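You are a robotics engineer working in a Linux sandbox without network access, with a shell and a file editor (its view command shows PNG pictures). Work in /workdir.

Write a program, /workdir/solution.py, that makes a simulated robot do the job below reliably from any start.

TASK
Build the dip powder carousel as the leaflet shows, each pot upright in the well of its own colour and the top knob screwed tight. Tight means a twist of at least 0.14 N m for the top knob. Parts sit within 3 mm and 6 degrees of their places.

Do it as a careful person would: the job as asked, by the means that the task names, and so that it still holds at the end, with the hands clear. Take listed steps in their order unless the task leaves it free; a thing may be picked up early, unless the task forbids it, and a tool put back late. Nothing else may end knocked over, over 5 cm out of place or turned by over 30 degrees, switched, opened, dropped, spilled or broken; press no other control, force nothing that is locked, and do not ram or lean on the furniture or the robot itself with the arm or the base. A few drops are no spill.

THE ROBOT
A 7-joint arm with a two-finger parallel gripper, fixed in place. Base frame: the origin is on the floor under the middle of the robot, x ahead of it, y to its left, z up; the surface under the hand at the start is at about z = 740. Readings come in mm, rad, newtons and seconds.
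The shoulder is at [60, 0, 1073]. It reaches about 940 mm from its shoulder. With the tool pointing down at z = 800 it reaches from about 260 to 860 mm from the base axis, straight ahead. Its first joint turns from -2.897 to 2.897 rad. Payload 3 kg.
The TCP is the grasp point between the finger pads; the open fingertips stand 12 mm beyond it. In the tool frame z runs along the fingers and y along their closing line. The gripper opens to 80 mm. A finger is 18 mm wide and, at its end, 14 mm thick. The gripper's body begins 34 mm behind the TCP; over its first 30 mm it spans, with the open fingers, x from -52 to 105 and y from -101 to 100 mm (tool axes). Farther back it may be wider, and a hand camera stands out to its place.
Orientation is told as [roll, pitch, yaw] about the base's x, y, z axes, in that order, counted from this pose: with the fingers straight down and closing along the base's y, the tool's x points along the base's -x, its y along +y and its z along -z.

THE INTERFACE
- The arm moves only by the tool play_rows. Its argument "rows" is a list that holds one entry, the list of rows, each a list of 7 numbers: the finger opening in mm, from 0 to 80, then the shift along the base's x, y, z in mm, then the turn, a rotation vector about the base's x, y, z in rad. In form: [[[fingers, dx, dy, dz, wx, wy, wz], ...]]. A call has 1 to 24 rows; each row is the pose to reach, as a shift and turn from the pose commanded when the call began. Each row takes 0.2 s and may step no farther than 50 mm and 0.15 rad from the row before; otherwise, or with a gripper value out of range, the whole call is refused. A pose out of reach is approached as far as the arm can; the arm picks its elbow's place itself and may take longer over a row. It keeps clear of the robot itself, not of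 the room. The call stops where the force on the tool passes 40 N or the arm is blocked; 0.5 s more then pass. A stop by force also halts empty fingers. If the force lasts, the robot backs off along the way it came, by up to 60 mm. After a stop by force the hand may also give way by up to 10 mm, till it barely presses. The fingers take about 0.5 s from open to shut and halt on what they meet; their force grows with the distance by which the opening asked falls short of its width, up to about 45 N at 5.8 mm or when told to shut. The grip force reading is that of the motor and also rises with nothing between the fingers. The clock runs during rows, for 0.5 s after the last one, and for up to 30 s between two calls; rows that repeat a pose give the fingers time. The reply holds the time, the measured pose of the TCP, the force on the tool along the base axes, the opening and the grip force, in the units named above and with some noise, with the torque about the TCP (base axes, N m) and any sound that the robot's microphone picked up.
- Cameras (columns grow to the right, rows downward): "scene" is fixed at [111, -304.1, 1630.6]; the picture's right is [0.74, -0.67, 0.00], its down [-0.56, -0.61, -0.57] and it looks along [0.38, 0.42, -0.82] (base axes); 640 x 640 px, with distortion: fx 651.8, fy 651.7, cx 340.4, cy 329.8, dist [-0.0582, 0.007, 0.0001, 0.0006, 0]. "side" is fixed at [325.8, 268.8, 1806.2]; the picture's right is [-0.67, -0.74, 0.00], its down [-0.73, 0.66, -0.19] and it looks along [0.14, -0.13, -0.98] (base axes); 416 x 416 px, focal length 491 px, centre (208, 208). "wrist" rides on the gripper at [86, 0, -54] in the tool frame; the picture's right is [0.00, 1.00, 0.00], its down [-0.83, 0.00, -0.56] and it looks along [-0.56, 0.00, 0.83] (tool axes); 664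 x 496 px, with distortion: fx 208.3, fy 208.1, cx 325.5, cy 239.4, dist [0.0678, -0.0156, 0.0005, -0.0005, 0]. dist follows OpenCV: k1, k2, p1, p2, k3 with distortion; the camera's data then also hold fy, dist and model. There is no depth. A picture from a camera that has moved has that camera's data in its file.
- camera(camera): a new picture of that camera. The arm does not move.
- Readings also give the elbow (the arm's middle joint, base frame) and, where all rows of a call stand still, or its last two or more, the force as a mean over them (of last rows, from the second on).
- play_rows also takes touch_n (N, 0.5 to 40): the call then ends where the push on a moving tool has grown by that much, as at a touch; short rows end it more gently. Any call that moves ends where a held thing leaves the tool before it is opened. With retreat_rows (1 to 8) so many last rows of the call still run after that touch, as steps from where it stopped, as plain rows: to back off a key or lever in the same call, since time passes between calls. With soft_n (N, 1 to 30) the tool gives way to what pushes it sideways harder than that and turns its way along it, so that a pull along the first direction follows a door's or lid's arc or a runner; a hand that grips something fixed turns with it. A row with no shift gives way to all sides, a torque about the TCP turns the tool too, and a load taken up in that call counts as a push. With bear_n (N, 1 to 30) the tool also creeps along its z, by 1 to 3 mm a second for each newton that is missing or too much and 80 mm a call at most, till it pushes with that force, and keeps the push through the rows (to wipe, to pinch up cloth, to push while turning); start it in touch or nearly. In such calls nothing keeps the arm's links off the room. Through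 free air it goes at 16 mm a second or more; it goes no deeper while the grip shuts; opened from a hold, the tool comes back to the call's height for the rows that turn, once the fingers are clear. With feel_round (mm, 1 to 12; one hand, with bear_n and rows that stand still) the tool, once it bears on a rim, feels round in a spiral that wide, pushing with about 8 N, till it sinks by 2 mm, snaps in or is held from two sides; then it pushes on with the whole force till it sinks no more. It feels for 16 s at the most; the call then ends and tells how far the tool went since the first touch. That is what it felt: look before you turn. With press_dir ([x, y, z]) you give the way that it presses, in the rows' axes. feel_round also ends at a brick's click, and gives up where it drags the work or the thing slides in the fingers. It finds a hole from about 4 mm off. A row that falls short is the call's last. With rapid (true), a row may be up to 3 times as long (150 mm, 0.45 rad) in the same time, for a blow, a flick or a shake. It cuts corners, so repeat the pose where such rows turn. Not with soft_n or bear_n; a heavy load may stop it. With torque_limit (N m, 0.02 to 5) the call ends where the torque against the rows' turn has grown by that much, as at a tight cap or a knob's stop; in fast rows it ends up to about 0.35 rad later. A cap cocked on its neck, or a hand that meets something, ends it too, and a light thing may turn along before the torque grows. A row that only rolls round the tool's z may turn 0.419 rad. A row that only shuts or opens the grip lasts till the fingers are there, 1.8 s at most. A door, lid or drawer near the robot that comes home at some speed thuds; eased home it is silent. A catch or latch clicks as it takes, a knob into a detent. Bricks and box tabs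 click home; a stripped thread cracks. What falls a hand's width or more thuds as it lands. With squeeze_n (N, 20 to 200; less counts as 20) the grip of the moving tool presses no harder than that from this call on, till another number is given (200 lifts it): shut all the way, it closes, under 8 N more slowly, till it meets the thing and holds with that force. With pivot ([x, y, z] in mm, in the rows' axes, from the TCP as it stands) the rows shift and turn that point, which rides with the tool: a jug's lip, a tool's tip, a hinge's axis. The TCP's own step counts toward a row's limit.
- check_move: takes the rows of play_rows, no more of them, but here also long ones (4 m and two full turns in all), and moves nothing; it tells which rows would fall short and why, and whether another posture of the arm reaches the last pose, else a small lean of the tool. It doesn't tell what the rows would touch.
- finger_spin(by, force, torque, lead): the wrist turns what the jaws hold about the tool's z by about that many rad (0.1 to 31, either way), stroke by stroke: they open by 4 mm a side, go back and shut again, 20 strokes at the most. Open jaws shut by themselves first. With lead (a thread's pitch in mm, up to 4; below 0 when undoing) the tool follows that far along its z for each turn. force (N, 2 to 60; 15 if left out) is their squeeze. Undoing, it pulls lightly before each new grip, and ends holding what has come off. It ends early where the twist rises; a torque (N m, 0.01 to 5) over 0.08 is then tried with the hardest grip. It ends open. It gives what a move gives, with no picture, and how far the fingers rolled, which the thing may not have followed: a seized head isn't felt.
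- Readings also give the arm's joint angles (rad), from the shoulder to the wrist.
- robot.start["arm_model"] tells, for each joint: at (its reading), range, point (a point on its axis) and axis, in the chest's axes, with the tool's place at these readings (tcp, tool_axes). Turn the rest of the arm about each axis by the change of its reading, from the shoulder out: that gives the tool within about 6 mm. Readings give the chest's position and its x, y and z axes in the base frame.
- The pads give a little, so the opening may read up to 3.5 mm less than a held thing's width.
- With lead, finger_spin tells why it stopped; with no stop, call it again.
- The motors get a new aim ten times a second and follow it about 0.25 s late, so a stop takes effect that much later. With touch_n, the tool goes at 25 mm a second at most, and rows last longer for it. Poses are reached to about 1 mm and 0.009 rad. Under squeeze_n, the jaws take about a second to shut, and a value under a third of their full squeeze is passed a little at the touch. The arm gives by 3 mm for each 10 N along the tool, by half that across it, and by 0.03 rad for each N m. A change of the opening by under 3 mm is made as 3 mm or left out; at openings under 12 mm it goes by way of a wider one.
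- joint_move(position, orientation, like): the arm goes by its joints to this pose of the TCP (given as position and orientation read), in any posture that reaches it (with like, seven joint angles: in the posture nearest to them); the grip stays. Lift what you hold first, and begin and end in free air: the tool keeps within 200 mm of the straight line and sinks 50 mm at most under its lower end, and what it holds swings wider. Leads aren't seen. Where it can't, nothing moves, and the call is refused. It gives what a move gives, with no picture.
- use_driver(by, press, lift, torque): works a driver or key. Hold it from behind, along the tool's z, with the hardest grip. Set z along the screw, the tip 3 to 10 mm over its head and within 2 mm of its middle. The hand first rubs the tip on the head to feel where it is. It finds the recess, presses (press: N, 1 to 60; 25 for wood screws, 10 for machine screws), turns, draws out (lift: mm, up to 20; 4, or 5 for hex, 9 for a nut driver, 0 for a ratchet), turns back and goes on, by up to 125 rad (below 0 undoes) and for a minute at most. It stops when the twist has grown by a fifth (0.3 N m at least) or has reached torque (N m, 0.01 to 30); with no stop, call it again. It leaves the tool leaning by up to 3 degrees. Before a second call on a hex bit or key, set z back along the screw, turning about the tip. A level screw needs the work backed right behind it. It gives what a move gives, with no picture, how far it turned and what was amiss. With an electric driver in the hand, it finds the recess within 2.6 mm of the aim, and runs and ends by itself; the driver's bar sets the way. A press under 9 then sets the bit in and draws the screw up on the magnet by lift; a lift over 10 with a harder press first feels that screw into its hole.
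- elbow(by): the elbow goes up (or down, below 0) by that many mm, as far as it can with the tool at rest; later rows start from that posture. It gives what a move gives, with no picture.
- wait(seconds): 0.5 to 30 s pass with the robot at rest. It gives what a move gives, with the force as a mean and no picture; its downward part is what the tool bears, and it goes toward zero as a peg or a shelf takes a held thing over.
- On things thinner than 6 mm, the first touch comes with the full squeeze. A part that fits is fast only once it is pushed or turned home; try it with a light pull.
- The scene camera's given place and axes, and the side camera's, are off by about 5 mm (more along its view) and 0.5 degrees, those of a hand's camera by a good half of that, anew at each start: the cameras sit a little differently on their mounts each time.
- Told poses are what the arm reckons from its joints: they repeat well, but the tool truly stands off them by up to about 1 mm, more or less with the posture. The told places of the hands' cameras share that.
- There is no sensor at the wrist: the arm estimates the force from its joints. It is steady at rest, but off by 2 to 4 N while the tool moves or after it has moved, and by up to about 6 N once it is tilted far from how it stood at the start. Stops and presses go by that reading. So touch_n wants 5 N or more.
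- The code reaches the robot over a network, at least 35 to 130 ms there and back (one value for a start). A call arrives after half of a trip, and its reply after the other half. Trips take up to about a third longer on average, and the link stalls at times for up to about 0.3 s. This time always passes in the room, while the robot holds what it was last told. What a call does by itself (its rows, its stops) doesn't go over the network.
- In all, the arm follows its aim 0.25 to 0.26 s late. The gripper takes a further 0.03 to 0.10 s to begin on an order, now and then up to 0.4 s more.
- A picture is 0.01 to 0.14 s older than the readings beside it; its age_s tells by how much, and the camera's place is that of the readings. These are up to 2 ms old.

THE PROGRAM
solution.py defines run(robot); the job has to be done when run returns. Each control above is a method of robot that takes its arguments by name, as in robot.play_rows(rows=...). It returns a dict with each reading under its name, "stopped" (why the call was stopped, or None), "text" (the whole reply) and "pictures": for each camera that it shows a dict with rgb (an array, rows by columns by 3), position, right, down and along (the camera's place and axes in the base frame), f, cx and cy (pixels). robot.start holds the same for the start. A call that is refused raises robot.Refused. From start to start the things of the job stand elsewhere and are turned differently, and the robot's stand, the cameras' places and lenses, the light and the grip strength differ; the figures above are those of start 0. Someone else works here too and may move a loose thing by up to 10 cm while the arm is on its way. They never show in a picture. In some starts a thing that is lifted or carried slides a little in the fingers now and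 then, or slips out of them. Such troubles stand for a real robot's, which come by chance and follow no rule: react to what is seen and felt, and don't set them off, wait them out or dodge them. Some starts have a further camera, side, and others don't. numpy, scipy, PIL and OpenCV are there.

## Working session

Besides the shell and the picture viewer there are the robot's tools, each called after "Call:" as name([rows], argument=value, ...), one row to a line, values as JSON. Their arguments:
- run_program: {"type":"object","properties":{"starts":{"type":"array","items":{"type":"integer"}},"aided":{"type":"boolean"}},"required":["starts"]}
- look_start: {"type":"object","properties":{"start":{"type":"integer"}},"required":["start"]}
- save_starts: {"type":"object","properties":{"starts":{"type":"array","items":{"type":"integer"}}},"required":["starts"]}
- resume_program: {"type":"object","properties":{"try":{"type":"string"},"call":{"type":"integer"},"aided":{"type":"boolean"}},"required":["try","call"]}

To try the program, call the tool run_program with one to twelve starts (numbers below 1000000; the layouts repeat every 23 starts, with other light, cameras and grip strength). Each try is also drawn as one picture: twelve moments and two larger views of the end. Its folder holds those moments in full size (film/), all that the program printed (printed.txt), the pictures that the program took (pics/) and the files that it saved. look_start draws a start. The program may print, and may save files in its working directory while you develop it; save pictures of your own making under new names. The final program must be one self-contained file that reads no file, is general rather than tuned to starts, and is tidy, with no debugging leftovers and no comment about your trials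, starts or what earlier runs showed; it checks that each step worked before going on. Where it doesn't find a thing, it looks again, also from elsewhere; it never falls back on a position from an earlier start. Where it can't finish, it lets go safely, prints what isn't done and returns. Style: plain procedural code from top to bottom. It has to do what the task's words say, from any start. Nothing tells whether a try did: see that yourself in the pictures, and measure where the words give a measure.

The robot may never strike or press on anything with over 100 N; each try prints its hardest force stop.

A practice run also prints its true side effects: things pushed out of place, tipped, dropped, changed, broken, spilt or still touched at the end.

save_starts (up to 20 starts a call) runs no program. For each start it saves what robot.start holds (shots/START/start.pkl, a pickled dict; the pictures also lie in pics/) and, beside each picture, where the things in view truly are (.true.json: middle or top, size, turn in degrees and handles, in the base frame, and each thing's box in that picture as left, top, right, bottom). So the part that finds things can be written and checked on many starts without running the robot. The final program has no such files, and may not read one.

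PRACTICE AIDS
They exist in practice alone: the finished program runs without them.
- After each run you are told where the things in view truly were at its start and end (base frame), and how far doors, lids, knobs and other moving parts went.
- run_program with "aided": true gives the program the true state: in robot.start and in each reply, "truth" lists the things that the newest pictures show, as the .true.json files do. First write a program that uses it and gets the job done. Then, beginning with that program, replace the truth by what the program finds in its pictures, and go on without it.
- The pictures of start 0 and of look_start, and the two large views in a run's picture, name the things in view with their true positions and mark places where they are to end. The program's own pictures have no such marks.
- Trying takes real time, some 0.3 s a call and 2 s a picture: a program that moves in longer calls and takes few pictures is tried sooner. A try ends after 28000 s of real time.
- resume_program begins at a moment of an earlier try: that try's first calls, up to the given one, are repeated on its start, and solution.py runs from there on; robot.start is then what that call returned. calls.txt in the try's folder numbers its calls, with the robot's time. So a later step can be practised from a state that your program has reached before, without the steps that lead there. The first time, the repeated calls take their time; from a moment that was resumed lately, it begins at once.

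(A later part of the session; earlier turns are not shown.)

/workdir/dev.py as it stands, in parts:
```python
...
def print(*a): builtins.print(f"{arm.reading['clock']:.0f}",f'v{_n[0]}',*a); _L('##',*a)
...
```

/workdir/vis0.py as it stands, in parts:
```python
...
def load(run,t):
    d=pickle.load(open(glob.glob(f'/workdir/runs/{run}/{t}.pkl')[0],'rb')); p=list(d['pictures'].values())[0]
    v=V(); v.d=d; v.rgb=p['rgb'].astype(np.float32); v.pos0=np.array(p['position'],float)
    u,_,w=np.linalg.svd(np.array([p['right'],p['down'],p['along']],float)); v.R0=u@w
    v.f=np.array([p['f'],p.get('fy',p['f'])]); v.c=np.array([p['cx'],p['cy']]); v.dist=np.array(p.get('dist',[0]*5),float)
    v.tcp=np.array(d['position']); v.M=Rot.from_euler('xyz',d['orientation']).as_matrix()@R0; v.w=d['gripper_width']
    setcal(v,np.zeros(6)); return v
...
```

Call:
run_program(starts=[0,7,10,8], aided=true)

```text
start 0: the program ran to its end; ended at 480 s after 269 calls; force stops 0; side effects: spin knob is still touched; picture: runs/023_start0/film.png
truly, at the start (base frame, mm): carousel foot middle [535.0, 54.0, 802.0], turned -79.0 degrees; red powder pot middle [464.0, 275.0, 763.0], turned -90.0 degrees; orange powder pot middle [340.0, 211.0, 763.0], turned -90.0 degrees; yellow powder pot middle [526.0, 339.0, 763.0], turned -90.0 degrees; green powder pot middle [326.0, 430.0, 757.0], turned -1.0 degrees; blue powder pot middle [532.0, 171.0, 762.0], turned -1.0 degrees; purple powder pot middle [402.0, 275.0, 763.0], turned -90.0 degrees; white turntable middle [398.0, -166.0, 756.0], turned -85.0 degrees; white powder pot middle [402.0, 211.0, 763.0], turned -90.0 degrees; pink powder pot middle [526.0, 275.0, 763.0], turned -90.0 degrees; beige powder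 pot middle [340.0, 275.0, 763.0], turned -90.0 degrees; brown powder pot middle [464.0, 211.0, 763.0], turned -90.0 degrees; grey powder pot middle [518.0, 408.0, 757.0], turned -92.0 degrees; black powder pot middle [426.0, 387.0, 760.0], turned 148.0 degrees; teal turntable middle [585.0, -155.0, 756.0], turned -90.0 degrees; spacer sleeve middle [648.0, 229.0, 754.0], turned 51.0 degrees
truly, at the end (base frame, mm): carousel foot middle [535.0, 54.0, 802.0], turned -79.0 degrees; red powder pot middle [464.0, 275.0, 763.0], turned -90.0 degrees; orange powder pot middle [340.0, 211.0, 763.0], turned -90.0 degrees; yellow powder pot middle [526.0, 339.0, 763.0], turned -90.0 degrees; green powder pot middle [326.0, 430.0, 757.0], turned -1.0 degrees; blue powder pot middle [532.0, 171.0, 762.0], turned -1.0 degrees; purple powder pot middle [402.0, 275.0, 763.0], turned -90.0 degrees; white turntable middle [535.0, 55.0, 776.0], turned -24.0 degrees; white powder pot middle [402.0, 211.0, 763.0], turned -90.0 degrees; pink powder pot middle [526.0, 275.0, 763.0], turned -90.0 degrees; beige powder pot middle [340.0, 275.0, 763.0], turned -90.0 degrees; brown powder pot middle [464.0, 211.0, 763.0], turned -90.0 degrees; grey powder pot middle [518.0, 408.0, 757.0], turned -92.0 degrees; black powder pot middle [426.0, 387.0, 760.0], turned 148.0 degrees; teal turntable middle [585.0, -155.0, 756.0], turned -90.0 degrees; spacer sleeve middle [365.0, -134.0, 754.0], turned -1.0 degrees
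166 v21 sleeve: the fingers did not get hold of it
188 v30 seen sleeve (array([647.9, 147.4, 767.8]), np.float64(0.0), np.float64(0.77)) 0
245 v32 UPRIGHT sleeve
304 v45 seen knob (array([ 389.3, -200.2,  764. ]), np.float64(0.0), np.float64(0.67)) None
359 v47 UPRIGHT knob
406 v60 seen knob (array([ 399.4, -195.1,  763. ]), np.float64(0.0), np.float64(0.42)) None
450 v62 knob: it has to be stood up and gripped anew
456 v62 knob: the arm fell short
457 v62 knob: the arm fell short
457 v62 seen knob None None
457 v62 knob: the arm fell short
457 v62 seen knob None None
458 v62 knob: the arm fell short
458 v62 seen knob None None
459 v62 knob: the arm fell short
459 v62 seen knob None None
460 v62 sleeve: the arm fell short
462 v62 sleeve: the arm fell short
463 v62 sleeve: the arm fell short
463 v62 seen sleeve (array([ 364.5, -131.9,  767.8]), np.float64(0.0), np.float64(0.95)) 0
463 v62 sleeve: the arm fell short
465 v62 sleeve: the arm fell short
466 v62 sleeve: the arm fell short
466 v62 seen sleeve (array([ 364.5, -131.9,  767.8]), np.float64(0.0), np.float64(0.95)) 0
467 v62 sleeve: the arm fell short
469 v62 sleeve: the arm fell short
470 v62 sleeve: the arm fell short
470 v62 seen sleeve (array([ 364.5, -131.9,  767.8]), np.float64(0.0), np.float64(0.95)) 0
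471 v62 sleeve: the arm fell short
473 v62 sleeve: the arm fell short
474 v62 sleeve: the arm fell short
474 v62 seen sleeve (array([ 364.5, -131.9,  767.8]), np.float64(0.0), np.float64(0.95)) 0
474 v62 sleeve: the arm fell short
476 v62 sleeve: the arm fell short
477 v62 sleeve: the arm fell short
477 v62 seen sleeve (array([ 364.5, -131.9,  767.8]), np.float64(0.0), np.float64(0.95)) 0
478 v62 sleeve: the arm fell short
480 v62 sleeve: the arm fell short

start 7: the program ran to its end; ended at 865 s after 474 calls; force stops 0; side effects: spin knob is still touched; picture: runs/023_start7/film.png
truly, at the start (base frame, mm): carousel foot middle [456.0, 413.0, 802.0], turned -56.0 degrees; red powder pot middle [275.0, 523.0, 763.0], turned -45.0 degrees; orange powder pot middle [233.0, 390.0, 763.0], turned -45.0 degrees; yellow powder pot middle [268.0, 651.0, 763.0], turned -180.0 degrees; green powder pot middle [150.0, 641.0, 757.0], turned -77.0 degrees; blue powder pot middle [364.0, 521.0, 763.0], turned -45.0 degrees; purple powder pot middle [231.0, 479.0, 763.0], turned -45.0 degrees; white turntable middle [544.0, 154.0, 756.0], turned -40.0 degrees; white powder pot middle [276.0, 433.0, 763.0], turned -45.0 degrees; pink powder pot middle [319.0, 566.0, 763.0], turned -45.0 degrees; beige powder pot middle [171.0, 434.0, 763.0], turned -93.0 degrees; brown powder pot middle [320.0, 477.0, 763.0], turned -45.0 degrees; grey powder pot middle [186.0, 524.0, 763.0], turned -45.0 degrees; black powder pot middle [230.0, 568.0, 763.0], turned -45.0 degrees; teal turntable middle [658.0, 309.0, 756.0], turned -47.0 degrees; spacer sleeve middle [442.0, 627.0, 754.0], turned -130.0 degrees
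truly, at the end (base frame, mm): carousel foot middle [456.0, 413.0, 802.0], turned -56.0 degrees; red powder pot middle [275.0, 523.0, 763.0], turned -45.0 degrees; orange powder pot middle [233.0, 390.0, 763.0], turned -45.0 degrees; yellow powder pot middle [268.0, 651.0, 763.0], turned -180.0 degrees; green powder pot middle [150.0, 641.0, 757.0], turned -77.0 degrees; blue powder pot middle [364.0, 521.0, 763.0], turned -45.0 degrees; purple powder pot middle [231.0, 479.0, 763.0], turned -45.0 degrees; white turntable middle [456.0, 413.0, 776.0], turned 17.0 degrees; white powder pot middle [276.0, 433.0, 763.0], turned -45.0 degrees; pink powder pot middle [319.0, 566.0, 763.0], turned -45.0 degrees; beige powder pot middle [171.0, 434.0, 763.0], turned -93.0 degrees; brown powder pot middle [320.0, 477.0, 763.0], turned -45.0 degrees; grey powder pot middle [186.0, 524.0, 763.0], turned -45.0 degrees; black powder pot middle [230.0, 568.0, 763.0], turned -45.0 degrees; teal turntable middle [658.0, 309.0, 756.0], turned -47.0 degrees; spacer sleeve middle [500.0, 154.0, 754.0], turned 97.0 degrees
157 v21 sleeve: the fingers did not get hold of it
186 v30 seen sleeve (array([486.9, 583.2, 768. ]), np.float64(0.0), np.float64(0.98)) 0
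239 v32 UPRIGHT sleeve
296 v45 seen knob (array([573.9, 151.5, 740. ]), np.float64(3.14), np.float64(0.88)) None
332 v47 knob: it has to be stood up and gripped anew
371 v56 seen knob (array([580.6, 121.1, 766.4]), np.float64(0.0), np.float64(0.59)) None
423 v58 UPRIGHT knob
492 v71 seen knob (array([451.6, 231.7, 755.2]), np.float64(1.57), np.float64(0.75)) None
531 v73 knob: it has to be stood up and gripped anew
571 v82 seen knob (array([580.3, 121.9, 763.9]), np.float64(0.0), np.float64(0.66)) None
625 v84 UPRIGHT knob
672 v97 seen sleeve (array([-14.4, 943.2, 774. ]), np.float64(0.0), np.float64(0.94)) 0
672 v97 sleeve: there is no room to grip it
711 v106 seen sleeve (array([581.7, 122.8, 768.4]), np.float64(0.0), np.float64(1.0)) 0
767 v108 UPRIGHT sleeve
819 v121 seen knob (array([529.8, 149.6, 764.4]), np.float64(0.0), np.float64(0.55)) None
864 v123 knob: something is in the way
864 v123 UPRIGHT knob

start 10: the program ran to its end; ended at 325 s after 185 calls; force stops 0; side effects: none; picture: runs/023_start10/film.png
truly, at the start (base frame, mm): carousel foot middle [555.0, 59.0, 802.0], turned -117.0 degrees; red powder pot middle [514.0, 275.0, 763.0], turned -90.0 degrees; orange powder pot middle [390.0, 211.0, 763.0], turned -90.0 degrees; yellow powder pot middle [622.0, 420.0, 757.0], turned -156.0 degrees; green powder pot middle [409.0, 371.0, 763.0], turned 64.0 degrees; blue powder pot middle [576.0, 211.0, 763.0], turned -90.0 degrees; purple powder pot middle [452.0, 275.0, 763.0], turned -90.0 degrees; white turntable middle [440.0, -135.0, 756.0], turned -90.0 degrees; white powder pot middle [452.0, 211.0, 763.0], turned -90.0 degrees; pink powder pot middle [576.0, 275.0, 763.0], turned -90.0 degrees; beige powder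 pot middle [390.0, 275.0, 763.0], turned -90.0 degrees; brown powder pot middle [514.0, 211.0, 763.0], turned -90.0 degrees; grey powder pot middle [404.0, 448.0, 757.0], turned -2.0 degrees; black powder pot middle [514.0, 339.0, 763.0], turned -90.0 degrees; teal turntable middle [635.0, -139.0, 756.0], turned -87.0 degrees; spacer sleeve middle [700.0, 261.0, 754.0], turned 170.0 degrees
truly, at the end (base frame, mm): carousel foot middle [555.0, 59.0, 802.0], turned -117.0 degrees; red powder pot middle [514.0, 275.0, 763.0], turned -90.0 degrees; orange powder pot middle [390.0, 211.0, 763.0], turned -90.0 degrees; yellow powder pot middle [622.0, 420.0, 757.0], turned -156.0 degrees; green powder pot middle [409.0, 371.0, 763.0], turned 64.0 degrees; blue powder pot middle [576.0, 211.0, 763.0], turned -90.0 degrees; purple powder pot middle [452.0, 275.0, 763.0], turned -90.0 degrees; white turntable middle [555.0, 59.0, 776.0], turned -23.0 degrees; white powder pot middle [452.0, 211.0, 763.0], turned -90.0 degrees; pink powder pot middle [576.0, 275.0, 763.0], turned -90.0 degrees; beige powder pot middle [390.0, 275.0, 763.0], turned -90.0 degrees; brown powder pot middle [514.0, 211.0, 763.0], turned -90.0 degrees; grey powder pot middle [404.0, 448.0, 757.0], turned -2.0 degrees; black powder pot middle [514.0, 339.0, 763.0], turned -90.0 degrees; teal turntable middle [635.0, -139.0, 756.0], turned -87.0 degrees; spacer sleeve middle [167.0, 44.0, 57.0], turned 114.0 degrees
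), np.float64(0.0), np.float64(0.74)) None
286 v33 knob: the arm fell short
286 v33 knob: the arm fell short
287 v33 knob: the arm fell short
287 v33 seen knob (array([713.5, 364.8, 764.7]), np.float64(0.0), np.float64(0.74)) None
288 v33 knob: the arm fell short
289 v33 knob: the arm fell short
289 v33 seen knob (array([713.5, 364.8, 764.7]), np.float64(0.0), np.float64(0.74)) None
291 v33 knob: the arm fell short
292 v33 knob: the arm fell short
292 v33 seen knob (array([713.5, 364.8, 764.7]), np.float64(0.0), np.float64(0.74)) None
293 v33 knob: the arm fell short
294 v33 knob: the arm fell short
294 v33 seen knob (array([713.5, 364.8, 764.7]), np.float64(0.0), np.float64(0.74)) None
296 v33 knob: the arm fell short
297 v33 knob: the arm fell short
297 v33 seen knob (array([713.5, 364.8, 764.7]), np.float64(0.0), np.float64(0.74)) None
299 v33 knob: the arm fell short
299 v33 knob: the arm fell short
301 v33 knob: the arm fell short
301 v33 seen knob (array([713.5, 364.8, 764.7]), np.float64(0.0), np.float64(0.74)) None
302 v33 knob: the arm fell short
303 v33 knob: the arm fell short
303 v33 seen knob (array([713.5, 364.8, 764.7]), np.float64(0.0), np.float64(0.74)) None
304 v33 knob: the arm fell short
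306 v33 knob: the arm fell short
306 v33 seen knob (array([713.5, 364.8, 764.7]), np.float64(0.0), np.float64(0.74)) None
307 v33 knob: the arm fell short
308 v33 knob: the arm fell short
308 v33 seen knob (array([713.5, 364.8, 764.7]), np.float64(0.0), np.float64(0.74)) None
309 v33 knob: the arm fell short
310 v33 knob: the arm fell short
310 v33 seen knob (array([713.5, 364.8, 764.7]), np.float64(0.0), np.float64(0.74)) None
312 v33 knob: the arm fell short
312 v33 knob: the arm fell short
314 v33 knob: the arm fell short
314 v33 seen knob (array([713.5, 364.8, 764.7]), np.float64(0.0), np.float64(0.74)) None
315 v33 knob: the arm fell short
317 v33 knob: the arm fell short
317 v33 seen knob (array([713.5, 364.8, 764.7]), np.float64(0.0), np.float64(0.74)) None
318 v33 knob: the arm fell short
319 v33 knob: the arm fell short
319 v33 seen knob (array([713.5, 364.8, 764.7]), np.float64(0.0), np.float64(0.74)) None
320 v33 knob: the arm fell short
322 v33 knob: the arm fell short
322 v33 seen knob (array([713.5, 364.8, 764.7]), np.float64(0.0), np.float64(0.74)) None
323 v33 knob: the arm fell short
324 v33 knob: the arm fell short
324 v33 seen knob (array([713.5, 364.8, 764.7]), np.float64(0.0), np.float64(0.74)) None
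325 v33 knob: the arm fell short

start 8: the program ran to its end; ended at 571 s after 382 calls; force stops 0; side effects: none; picture: runs/023_start8/film.png
truly, at the start (base frame, mm): carousel foot middle [416.0, 488.0, 802.0], turned -57.0 degrees; red powder pot middle [248.0, 617.0, 763.0], turned -48.0 degrees; orange powder pot middle [199.0, 486.0, 763.0], turned -48.0 degrees; yellow powder pot middle [218.0, 808.0, 757.0], turned 153.0 degrees; green powder pot middle [145.0, 630.0, 763.0], turned -94.0 degrees; blue powder pot middle [337.0, 610.0, 763.0], turned -48.0 degrees; purple powder pot middle [202.0, 575.0, 763.0], turned -48.0 degrees; white turntable middle [502.0, 254.0, 756.0], turned -45.0 degrees; white powder pot middle [245.0, 528.0, 763.0], turned -48.0 degrees; pink powder pot middle [294.0, 658.0, 763.0], turned -48.0 degrees; beige powder pot middle [140.0, 532.0, 763.0], turned 96.0 degrees; brown powder pot middle [291.0, 569.0, 763.0], turned -48.0 degrees; grey powder pot middle [72.0, 704.0, 757.0], turned 7.0 degrees; black powder pot middle [164.0, 747.0, 757.0], turned 40.0 degrees; teal turntable middle [621.0, 397.0, 756.0], turned -48.0 degrees; spacer sleeve middle [303.0, 763.0, 760.0], turned -167.0 degrees
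truly, at the end (base frame, mm): carousel foot middle [416.0, 487.0, 802.0], turned -58.0 degrees; red powder pot middle [248.0, 617.0, 763.0], turned -48.0 degrees; orange powder pot middle [199.0, 486.0, 763.0], turned -48.0 degrees; yellow powder pot middle [218.0, 808.0, 757.0], turned 153.0 degrees; green powder pot middle [145.0, 630.0, 763.0], turned -94.0 degrees; blue powder pot middle [337.0, 610.0, 763.0], turned -48.0 degrees; purple powder pot middle [202.0, 575.0, 763.0], turned -48.0 degrees; white turntable middle [416.0, 487.0, 776.0], turned 24.0 degrees; white powder pot middle [245.0, 528.0, 763.0], turned -48.0 degrees; pink powder pot middle [294.0, 658.0, 763.0], turned -48.0 degrees; beige powder pot middle [140.0, 532.0, 763.0], turned 96.0 degrees; brown powder pot middle [291.0, 569.0, 763.0], turned -48.0 degrees; grey powder pot middle [72.0, 704.0, 757.0], turned 7.0 degrees; black powder pot middle [164.0, 747.0, 757.0], turned 40.0 degrees; teal turntable middle [621.0, 397.0, 756.0], turned -48.0 degrees; spacer sleeve middle [466.0, 222.0, 754.0], turned 115.0 degrees
 v62 knob: the arm fell short
424 v63 sleeve: it is not where it was
429 v64 sleeve: the arm fell short
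429 v64 seen sleeve (array([471. , 225. , 771.3]), np.float64(0.36), np.float64(0.53)) 0
432 v65 sleeve: it is not where it was
441 v67 sleeve: the arm fell short
441 v67 seen sleeve (array([471. , 225. , 771.3]), np.float64(0.36), np.float64(0.53)) 0
445 v68 sleeve: it is not where it was
452 v70 sleeve: the arm fell short
452 v70 seen sleeve (array([471. , 225. , 771.3]), np.float64(0.36), np.float64(0.53)) 0
456 v71 sleeve: it is not where it was
460 v72 sleeve: the arm fell short
460 v72 seen sleeve (array([471. , 225. , 771.3]), np.float64(0.36), np.float64(0.53)) 0
464 v73 sleeve: it is not where it was
473 v75 sleeve: the arm fell short
473 v75 seen sleeve (array([471. , 225. , 771.3]), np.float64(0.36), np.float64(0.53)) 0
477 v76 sleeve: it is not where it was
481 v76 knob: the arm fell short
490 v78 knob: the arm fell short
490 v78 seen knob (array([362.5, 672.2, 769. ]), np.float64(0.0), np.float64(0.82)) None
491 v78 knob: the arm fell short
496 v79 knob: the arm fell short
496 v79 seen knob (array([362.5, 672.2, 769. ]), np.float64(0.0), np.float64(0.82)) None
497 v79 knob: the arm fell short
506 v81 knob: the arm fell short
506 v81 seen knob (array([362.5, 672.2, 769. ]), np.float64(0.0), np.float64(0.82)) None
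507 v81 knob: the arm fell short
516 v83 knob: the arm fell short
516 v83 seen knob (array([362.5, 672.2, 769. ]), np.float64(0.0), np.float64(0.82)) None
517 v83 knob: the arm fell short
522 v84 knob: the arm fell short
522 v84 seen knob (array([362.5, 672.2, 769. ]), np.float64(0.0), np.float64(0.82)) None
523 v84 knob: the arm fell short
524 v84 knob: the arm fell short
533 v86 knob: the arm fell short
533 v86 seen knob (array([362.5, 672.2, 769. ]), np.float64(0.0), np.float64(0.82)) None
534 v86 knob: the arm fell short
543 v88 knob: the arm fell short
543 v88 seen knob (array([362.5, 672.2, 769. ]), np.float64(0.0), np.float64(0.82)) None
544 v88 knob: the arm fell short
549 v89 knob: the arm fell short
549 v89 seen knob (array([362.5, 672.2, 769. ]), np.float64(0.0), np.float64(0.82)) None
550 v89 knob: the arm fell short
559 v91 knob: the arm fell short
559 v91 seen knob (array([362.5, 672.2, 769. ]), np.float64(0.0), np.float64(0.82)) None
561 v91 knob: the arm fell short
569 v93 knob: the arm fell short
569 v93 seen knob (array([362.5, 672.2, 769. ]), np.float64(0.0), np.float64(0.82)) None
571 v93 knob: the arm fell short
```

```bash
cd /workdir && cat runs/023_start0/log.txt | awk '$1>=140 && $1<=460' | grep -v 'look [0-9]* .*10[12][0-9]\.' | cut -c1-170 | head -70; echo; cat runs/023_start10/log.txt | awk '$1>=130 && $1<=260' | grep -v 'look [0-9]* .*10[12][0-9]\.' | cut -c1-170 | head -30;echo; cat runs/023_start8/log.txt | awk '$1>=130 && $1<=380' | grep -v 'look [0-9]* .*10[12][0-9]\.' | cut -c1-170 | head -60
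```

```text
143 stop [535.4, 54.5, 829.6] [0.1, -0.4, 0.7] 25.7 44.8 stopped in row 9: the force on the tool changed by as much a []
143 look 18 [535.4  54.5 829.6] held err [ 0.6  0.6 -0.3] tilt 0
143 > release
146 look 19 [534.5  54.7 915.6] 
146    white turntable err [-0.1  0.4 -0.2] tilt 0 0 yaw 0.2 sup 0.97
149 look 20 [646.2 230.9 914.2] 
158 look 21 [646.9 229.2 795. ] 
161    sleeve err [-0.9  0.1  0.4] tilt 0 0 yaw  sup 0.88
161    grip twist 0 lean 0
166 ## sleeve: the fingers did not get hold of it
169 > survey
188    white turntable err [-0.7  0.2 -0.6] tilt 0 0 yaw 0.2 sup 0.95
188 ## seen sleeve (array([647.9, 147.4, 767.8]), np.float64(0.0), np.float64(0.77)) 0
207 look 31 [648.1 147.7 914.6] 
216 look 32 [648.  146.7 795.2] 
217    sleeve err [-1.1  0.6  0.1] tilt 0 0 yaw  sup 0.88
217    grip twist 0 lean 0
225 HELD sleeve [647.7 146.6 777. ] err [ 0.4  0.3 -0.4] tilt 0 w 20.9
225    width 20.9 45.3
225 > set_aside
225 > carry
241 stop [365.1, -133.8, 765.0] [0.7, 0.4, -0.3] 20.9 44.9 stopped in row 15: the force on the tool changed by as much  []
241 > release 50
245 ## UPRIGHT sleeve
245 look 33 [ 364.3 -133.3  915.1] 
249 look 34 [602.  352.6 914.6] 
258 look 35 [602.  352.  793.1] 
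260    grip twist 0 lean 0
268    width 29.0 45.0
268 > carry
285 look 36 [ 409.  -219.8  914.8] 
285 > survey
304    white turntable err [-0.3  1.1 -0.1] tilt 0 0 yaw 0.3 sup 0.99
304 ## seen knob (array([ 389.3, -200.2,  764. ]), np.float64(0.0), np.float64(0.67)) None
324 look 46 [ 388.8 -200.2  914.3] 
333 look 47 [ 389.  -200.8  790.6] 
337    grip twist 0 lean 0
342    width 28.6 45.6
342 > set_aside
342 > carry
355 stop [428.3, -196.9, 758.0] [-0.4, -0.7, 0.0] 28.6 44.7 stopped in row 15: the force on the tool changed by as much  []
355 > release 56
359 ## UPRIGHT knob
359 look 48 [ 427.6 -196.9  914.8] 
361 look 49 [ 429.3 -196.7  915.5] 
369 look 50 [ 427.8 -196.2  792.7] 
371    grip twist 0 lean 0
376    width 28.8 44.8
376 > carry
387 look 51 [ 460.  -203.1  915.5] 
387 > survey
406    white turntable err [-0.1  0.4 -0. ] tilt 1 0 yaw 0.3 sup 0.95
406 ## seen knob (array([ 399.4, -195.1,  763. ]), np.float64(0.0), np.float64(0.42)) None
426 look 61 [ 399.8 -194.5  914.6] 
437 look 62 [ 399.9 -194.4  793. ] 
441    grip twist 10 lean 0.4
450    width 28.8 45.1
450 ## knob: it has to be stood up and gripped anew
450 > set_aside
450 > carry
456 ## knob: the arm fell short
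456 > survey
457 ## knob: the arm fell short
457 ## seen knob None None
457 > survey
457 ## knob: the arm fell short
457 ## seen knob None None
457 > survey
458 ## knob: the arm fell short
458 ## seen knob None None

131 look 17 [554.   59.1 908.3] held err [ 0.2 -0.8  0. ] tilt 0
143 stop [553.7, 59.2, 829.2] [-2.0, 0.1, 1.0] 25.4 33.9 stopped in row 9: the force on the tool changed by as much a []
143 look 18 [553.7  59.2 829.2] held err [ 0.3 -0.9  0.1] tilt 1
143 > release
147 look 19 [553.   59.1 915.2] 
147    white turntable err [-1.1  0.9  0.2] tilt 0 0 yaw -0.1 sup 0.94
150 look 20 [698.9 262.8 914.9] 
159 look 21 [698.8 261.1 795.5] 
163    sleeve err [-1.2  0.9  0.5] tilt 0 0 yaw  sup 0.88
163    grip twist 0 lean 0
171 HELD sleeve [699.1 261.2 777.4] err [ 0.4 -0.2 -0.1] tilt 0 w 21.2
171    width 21.2 34.0
171 > carry
186 look 22 [ 460.8 -135.9  914.6] 
186 > survey
206    white turntable err [-0.6  0.7 -0.2] tilt 1 0 yaw -0.4 sup 0.98
206 ## seen sleeve (array([ 440. , -113.3,  752.1]), np.float64(1.57), np.float64(0.77)) 90
227 look 32 [ 438.9 -103.4  915.2] 
237 look 33 [439.  -94.3 787.3] 
241    sleeve err [-0.8  0.3  1.4] tilt 90 90 yaw  sup 0.69
241    grip twist 105 lean -0.8
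249 HELD sleeve [439.3 -94.8 770.4] err [-2.2 -0.6 -1.3] tilt 90 w 20.9
249    width 20.9 33.8
249 ## sleeve: it has to be stood up and gripped anew
249 > set_aside
249 > carry
257 HELD sleeve [ 408.5 -133.9  833.9] err [ 1.1 -0.5 -2. ] tilt 37 w 20.9
260 HELD sleeve [ 391.4 -131.4  833.8] err [ 0.9  0.8 -1.9] tilt 21 w 20.9

132 look 17 [416.5 489.1 908. ] held err [-0.8 -0.2 -0.3] tilt 1
139 stop [416.3, 489.4, 878.8] [1.2, -0.2, -3.1] 25.1 29.9 stopped in row 12: the force on the tool changed by as much  []
142 stop [415.7, 489.2, 858.3] [0.2, 0.8, -1.4] 25.1 29.9 stopped in row 9: the force on the tool changed by as much a []
142 > feel_for_hole 5
151 stop [415.0, 488.0, 830.2] [0.4, 0.4, -2.0] 25.1 30.0 stopped in row 2: it sank and bears again, or is held from t ['the tool went since the first touch: [-0.7, -0.9,
151 look 18 [415.  488.  830.2] held err [-1.  -0.6  0.5] tilt 0
151 > release
154 look 19 [415.1 488.4 915.1] 
154    white turntable err [-0.8  1.   0. ] tilt 0 0 yaw 0.1 sup 0.94
159 look 20 [302.6 764.5 914.6] 
166 look 21 [302.6 764.1 801.3] 
167    sleeve err [-0.5  0.9  0.2] tilt 0 0 yaw  sup 0.94
167    grip twist 0 lean 0.16
173 HELD sleeve [302.4 763.7 783.2] err [-0.7 -0.8 -0.1] tilt 0 w 21.3
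173    width 21.3 30.3
173 > carry
180 HELD sleeve [489.1 282.5 833.8] err [-0.1 -0.8  0.2] tilt 9 w 21.3
188 look 22 [533.8 288.8 914.8] 
188 > survey
212    white turntable err [-0.4  1.2 -0.4] tilt 0 0 yaw 0.0 sup 1.0
212 ## seen sleeve (array([453.1, 255.6, 751.7]), np.float64(1.57), np.float64(0.41)) 90
231 look 32 [447.2 247.3 915.2] 
240 look 33 [448.8 245.9 789.2] 
244    sleeve err [-0.6 -0.7  6. ] tilt 90 90 yaw  sup 0.65
244    grip twist 20 lean -0.8
252 HELD sleeve [448.1 245.5 775.3] err [ 0.7 -0.4 -5.9] tilt 90 w 20.9
252    width 20.9 29.6
252 ## sleeve: it has to be stood up and gripped anew
252 > set_aside
252 > carry
258 HELD sleeve [465.7 222.4 834.1] err [ 6.1 -0.4 -1.4] tilt 21 w 20.9
267 stop [465.8, 222.0, 764.9] [1.1, 0.2, 2.1] 20.5 29.6 stopped in row 15: the force on the tool changed by as much  []
267 > release 50
271 > survey
279 ## sleeve: the arm fell short
279 ## seen sleeve (array([474.9, 223.8, 771.3]), np.float64(0.36), np.float64(0.65)) 0
284 look 36 [474.5 223.6 914.7] 
284 ## sleeve: it is not where it was
284 > survey
291 ## sleeve: the arm fell short
291 ## seen sleeve (array([474.9, 223.8, 771.3]), np.float64(0.36), np.float64(0.65)) 0
295 look 39 [473.4 224.2 915.1] 
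295 ## sleeve: it is not where it was
295 > survey
299 ## sleeve: the arm fell short
299 ## seen sleeve (array([474.9, 223.8, 771.3]), np.float64(0.36), np.float64(0.65)) 0
303 look 41 [473.8 223.9 914.8] 
303 ## sleeve: it is not where it was
303 > survey
312 ## sleeve: the arm fell short
312 ## seen sleeve (array([474.9, 223.8, 771.3]), np.float64(0.36), np.float64(0.65)) 0
316 look 44 [473.7 223.4 914.8] 
324 look 45 [480.3 226.6 797. ] 
324 ## sleeve: it is not where it was
330 ## knob: the arm fell short
330 > survey
340 ## knob: the arm fell short
340 ## seen knob (array([362.5, 672.2, 769. ]), np.float64(0.0), np.float64(0.82)) None
341 ## knob: the arm fell short
341 > survey
```

View /workdir/runs/023_start10/film.png

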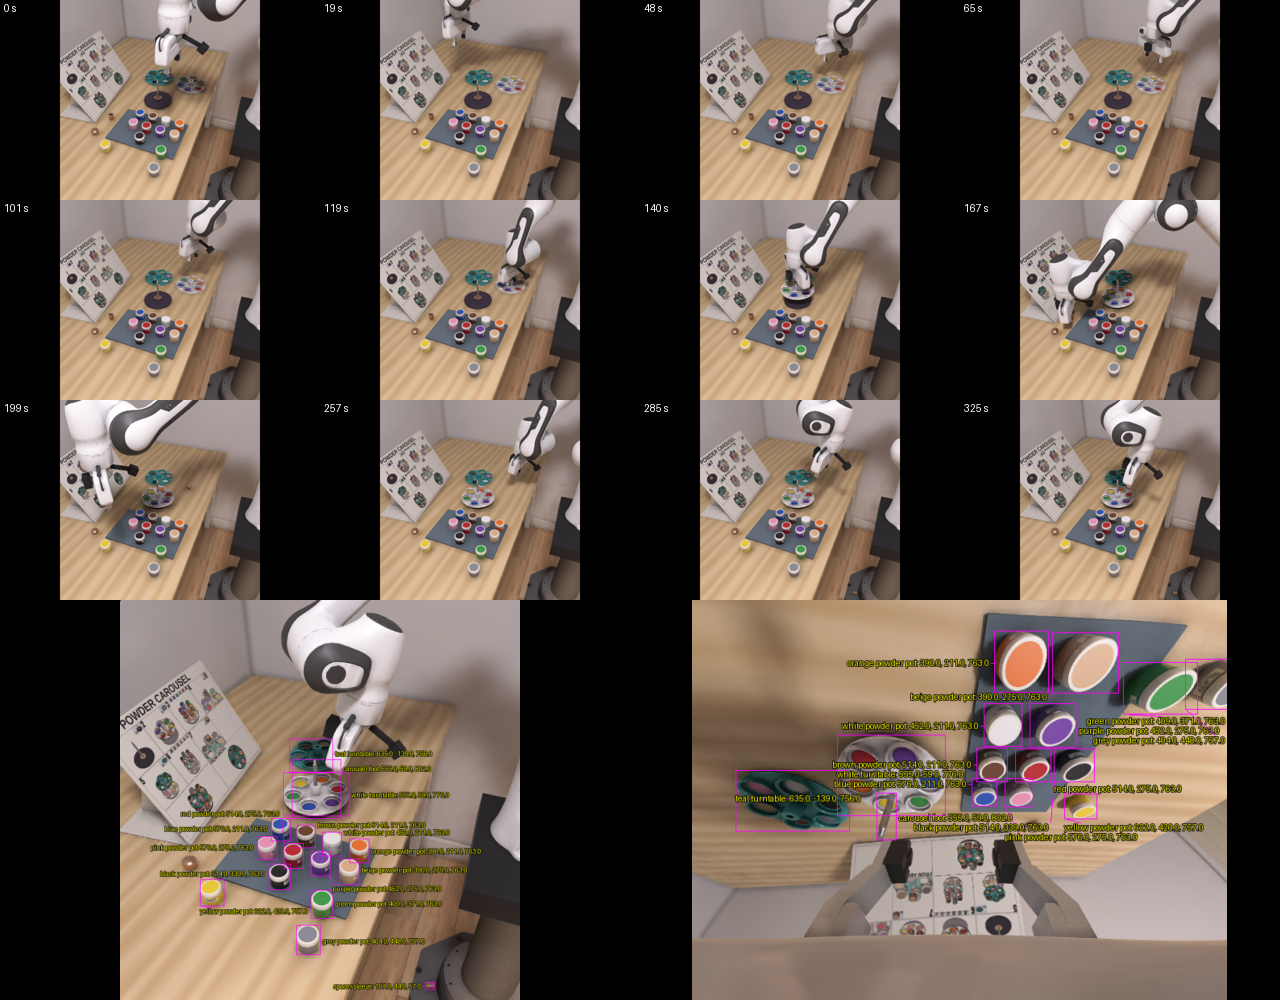

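```bash
cd /workdir && python - <<'E'
import pickle,numpy as np,glob
np.set_printoptions(precision=2,suppress=True,linewidth=200)
d=pickle.load(open('shots/0/start.pkl','rb')); m=d['arm_model']; print(type(m)); 
for k,v in (m.items() if isinstance(m,dict) else enumerate(m)): print(k,v)
for r,ns in (('023_start10',(31,32,33)),('023_start8',(31,32,33,34,35,36,37)),('023_start0',(60,61,62)),('023_start7',(46,47,48,72,73,74,98))):
    for n in ns:
        d=pickle.load(open(f'runs/{r}/v{n}.pkl','rb')); print(r,n,np.array(d['position']),np.array(d['orientation']),np.array(d['joint angles']),np.array(d['elbow']))
E
awk '$1>=260 && $1<=290' runs/023_start10/log.txt | cut -c1-250 | head; grep -n ' 26[0-9]\.\| 27[0-9]\.' runs/023_start10/calls.txt | head -20 | cut -c1-200; awk '$1>=330 && $1<=335' runs/023_start7/log.txt | head -3; awk '$1>=836' runs/023_start7/log.txt | cut -c1-200
```

```text
<class 'dict'>
at [1.14965, -0.04643, 0.00803, 2.10958, 0.00105, 1.07914, 1.15715]
range [[-2.86234, 2.86234], [-1.72788, 1.72788], [-2.86234, 2.86234], [0.10472, 3.03687], [-2.86234, 2.86234], [-0.57596, 3.12414], [-3.64774, 2.07694]]
point [[60.0, 0.0, 0.0], [60.0, 0.0, 0.0], [54.0, -13.4, 315.7], [87.1, 62.1, 319.5], [238.6, 407.7, 210.6], [238.6, 407.7, 210.6], [273.9, 488.2, 103.6]]
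axis [[0.0, 0.0, 1.0], [-0.9126, 0.4089, 0.0], [-0.019, -0.0424, 0.9989], [-0.9159, 0.4015, -0.0004], [0.3539, 0.807, -0.4728], [-0.9157, 0.4019, 0.0006], [-0.0008, -0.0005, -1.0]]
slides [False, False, False, False, False, False, False]
tcp [273.8, 488.2, 3.6]
tool_axes [[-1.0, -0.0001, 0.0008], [-0.0001, 1.0, -0.0005], [-0.0008, -0.0005, -1.0]]
023_start10 31 [ 705.2 -115.8 1020.3] [-0.    0.04 -0.18] [-0.18  0.39  0.    1.65 -0.    1.14  0.01] [ 255.   -34.8 1333.1]
023_start10 32 [ 438.9 -103.4  915.2] [-0.   -0.39  1.61] [-0.35 -0.09 -0.04  2.62  0.48  0.85 -2.36] [ 109.1  -20.9 1395.1]
023_start10 33 [439.  -94.3 787.3] [0.   0.8  1.62] [-0.57  0.38  0.54  2.58 -1.52  0.98 -0.3 ] [ 236.1  -62.1 1341. ]
023_start8 31 [ 625.   462.3 1020.1] [-0.    0.05  0.68] [ 0.56  0.68  0.18  1.21 -0.12  1.31  0.06] [ 273.2  151.9 1269. ]
023_start8 32 [447.2 247.3 915.2] [-0.    0.8   1.03] [ 0.51  0.41  0.18  1.93 -0.31  1.58 -0.2 ] [ 227.9  112.  1329.1]
023_start8 33 [448.8 245.9 789.2] [0.01 0.8  0.9 ] [ 0.5   0.67  0.15  1.89 -0.27  1.39 -0.08] [ 283.   134.9 1269. ]
023_start8 34 [ 614.1  104.1 1019.3] [0.   0.2  0.19] [ 2.49 -0.33 -2.22  1.89 -0.26  1.26  0.18] [ 219.2  -38.9 1356. ]
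023_start8 35 [ 519.3  326.3 1020.6] [0.   0.2  0.62] [ 2.84 -0.37 -2.12  1.89 -0.3   1.28  0.22] [ 228.1   21.1 1351.9]
023_start8 36 [474.5 223.6 914.7] [0.11 0.35 0.52] [ 2.37 -0.62 -1.84  2.19 -0.5   1.2   0.37] [ 261.1  -85.  1316. ]
023_start8 37 [ 629.8  199.6 1020.5] [-0.    0.2   0.34] [ 2.77 -0.46 -2.31  1.71 -0.33  1.33  0.21] [ 258.   -11.9 1331.9]
023_start0 60 [ 699.8  -91.7 1019.9] [-0.01  0.05 -0.14] [-0.23  0.37  0.11  1.68 -0.05  1.14  0.03] [ 248.  -36. 1337.]
023_start0 61 [ 399.8 -194.5  914.6] [ 0.    0.   -0.52] [-0.44 -0.18 -0.09  2.74 -0.03  0.58  0.02] [  79.1  -17.  1398.9]
023_start0 62 [ 399.9 -194.4  793. ] [ 0.   -0.4  -0.34] [ 1.91 -0.46 -2.41  2.87  0.41 -0.52 -0.67] [ 177.  -166.9 1328. ]
023_start7 46 [573.7 152.8 915.5] [-0.   -0.4   0.81] [ 0.23  0.14  0.1   2.45  0.71  0.26 -1.15] [ 180.    36.1 1375. ]
023_start7 47 [572.  151.1 794.8] [-0.   -0.4   0.81] [ 0.05  0.49  0.34  2.31  1.21  0.03 -1.7 ] [ 276.8   38.1 1314.8]
023_start7 48 [ 526.3  112.5 1019.7] [0.   0.21 0.24] [ 0.74 -0.03 -0.5   2.2  -0.02  1.17  0.01] [ 131.9   13.1 1391. ]
023_start7 72 [459.3 231.1 914.7] [ 0.   -0.3  -0.09] [ 0.63 -0.04 -0.13  2.65 -0.56  0.32  1.11] [ 123.1   32.9 1392. ]
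023_start7 73 [457.6 231.3 791.7] [ 0.   -0.4  -0.26] [ 1.2   0.46 -0.73  2.51 -1.21 -0.02  2.03] [ 183.   163.1 1328. ]
023_start7 74 [ 497.9   37.7 1019.6] [0.01 0.2  0.09] [-0.01 -0.15  0.09  2.34  0.02  1.15 -0.01] [  94.9    6.9 1397.7]
023_start7 98 [ 541.2  196.5 1019.6] [0.   0.2  0.39] [ 0.68  0.08 -0.3   2.07  0.03  1.19 -0.02] [ 156.9   47.  1381.1]
260 HELD sleeve [ 391.4 -131.4  833.8] err [ 0.9  0.8 -1.9] tilt 21 w 20.9
267 ## sleeve: the arm fell short
267 > survey
272 stop [390.3, -172.0, 948.7] [-2.2, 0.7, 0.1] 79.9 0.1 None ['heard: thud, thud, thud']
272 HELD sleeve [ 390.3 -172.   948.7] err [-312.6   27.2 -885.1] tilt 90 w 79.9
272 ## sleeve: it slipped out of the fingers
272 ## seen sleeve None 90
272 > survey
272 ## sleeve: the arm fell short
272 ## seen sleeve None 90
133:133 262.5 s play_rows
134:134 263.9 s play_rows
135:135 265.1 s play_rows
136:136 267.4 s play_rows
137:137 270.2 s play_rows
138:138 271.7 s play_rows
139:139 272.5 s play_rows
140:140 273.4 s play_rows
141:141 274.2 s play_rows
142:142 275.6 s play_rows
143:143 276.4 s play_rows
144:144 277.5 s play_rows
145:145 278.3 s play_rows
146:146 279.6 s play_rows
332    width 28.6 23.1
332 ## knob: it has to be stood up and gripped anew
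332 > set_aside
837 look 122 [530.  150.2 914.8] 
846 look 123 [530.1 150.4 789.2] 
850    grip twist 0 lean 0
858    width 29.2 22.6
858 > set_aside
858 > carry
864 stop [499.0, 154.4, 789.2] [-1.8, 0.3, 3.8] 29.1 22.4 stopped in row 11: the force on the tool changed by as much  []
864 ## knob: something is in the way
864 ## UPRIGHT knob
864 look 124 [499.  154.4 789.2] 
```

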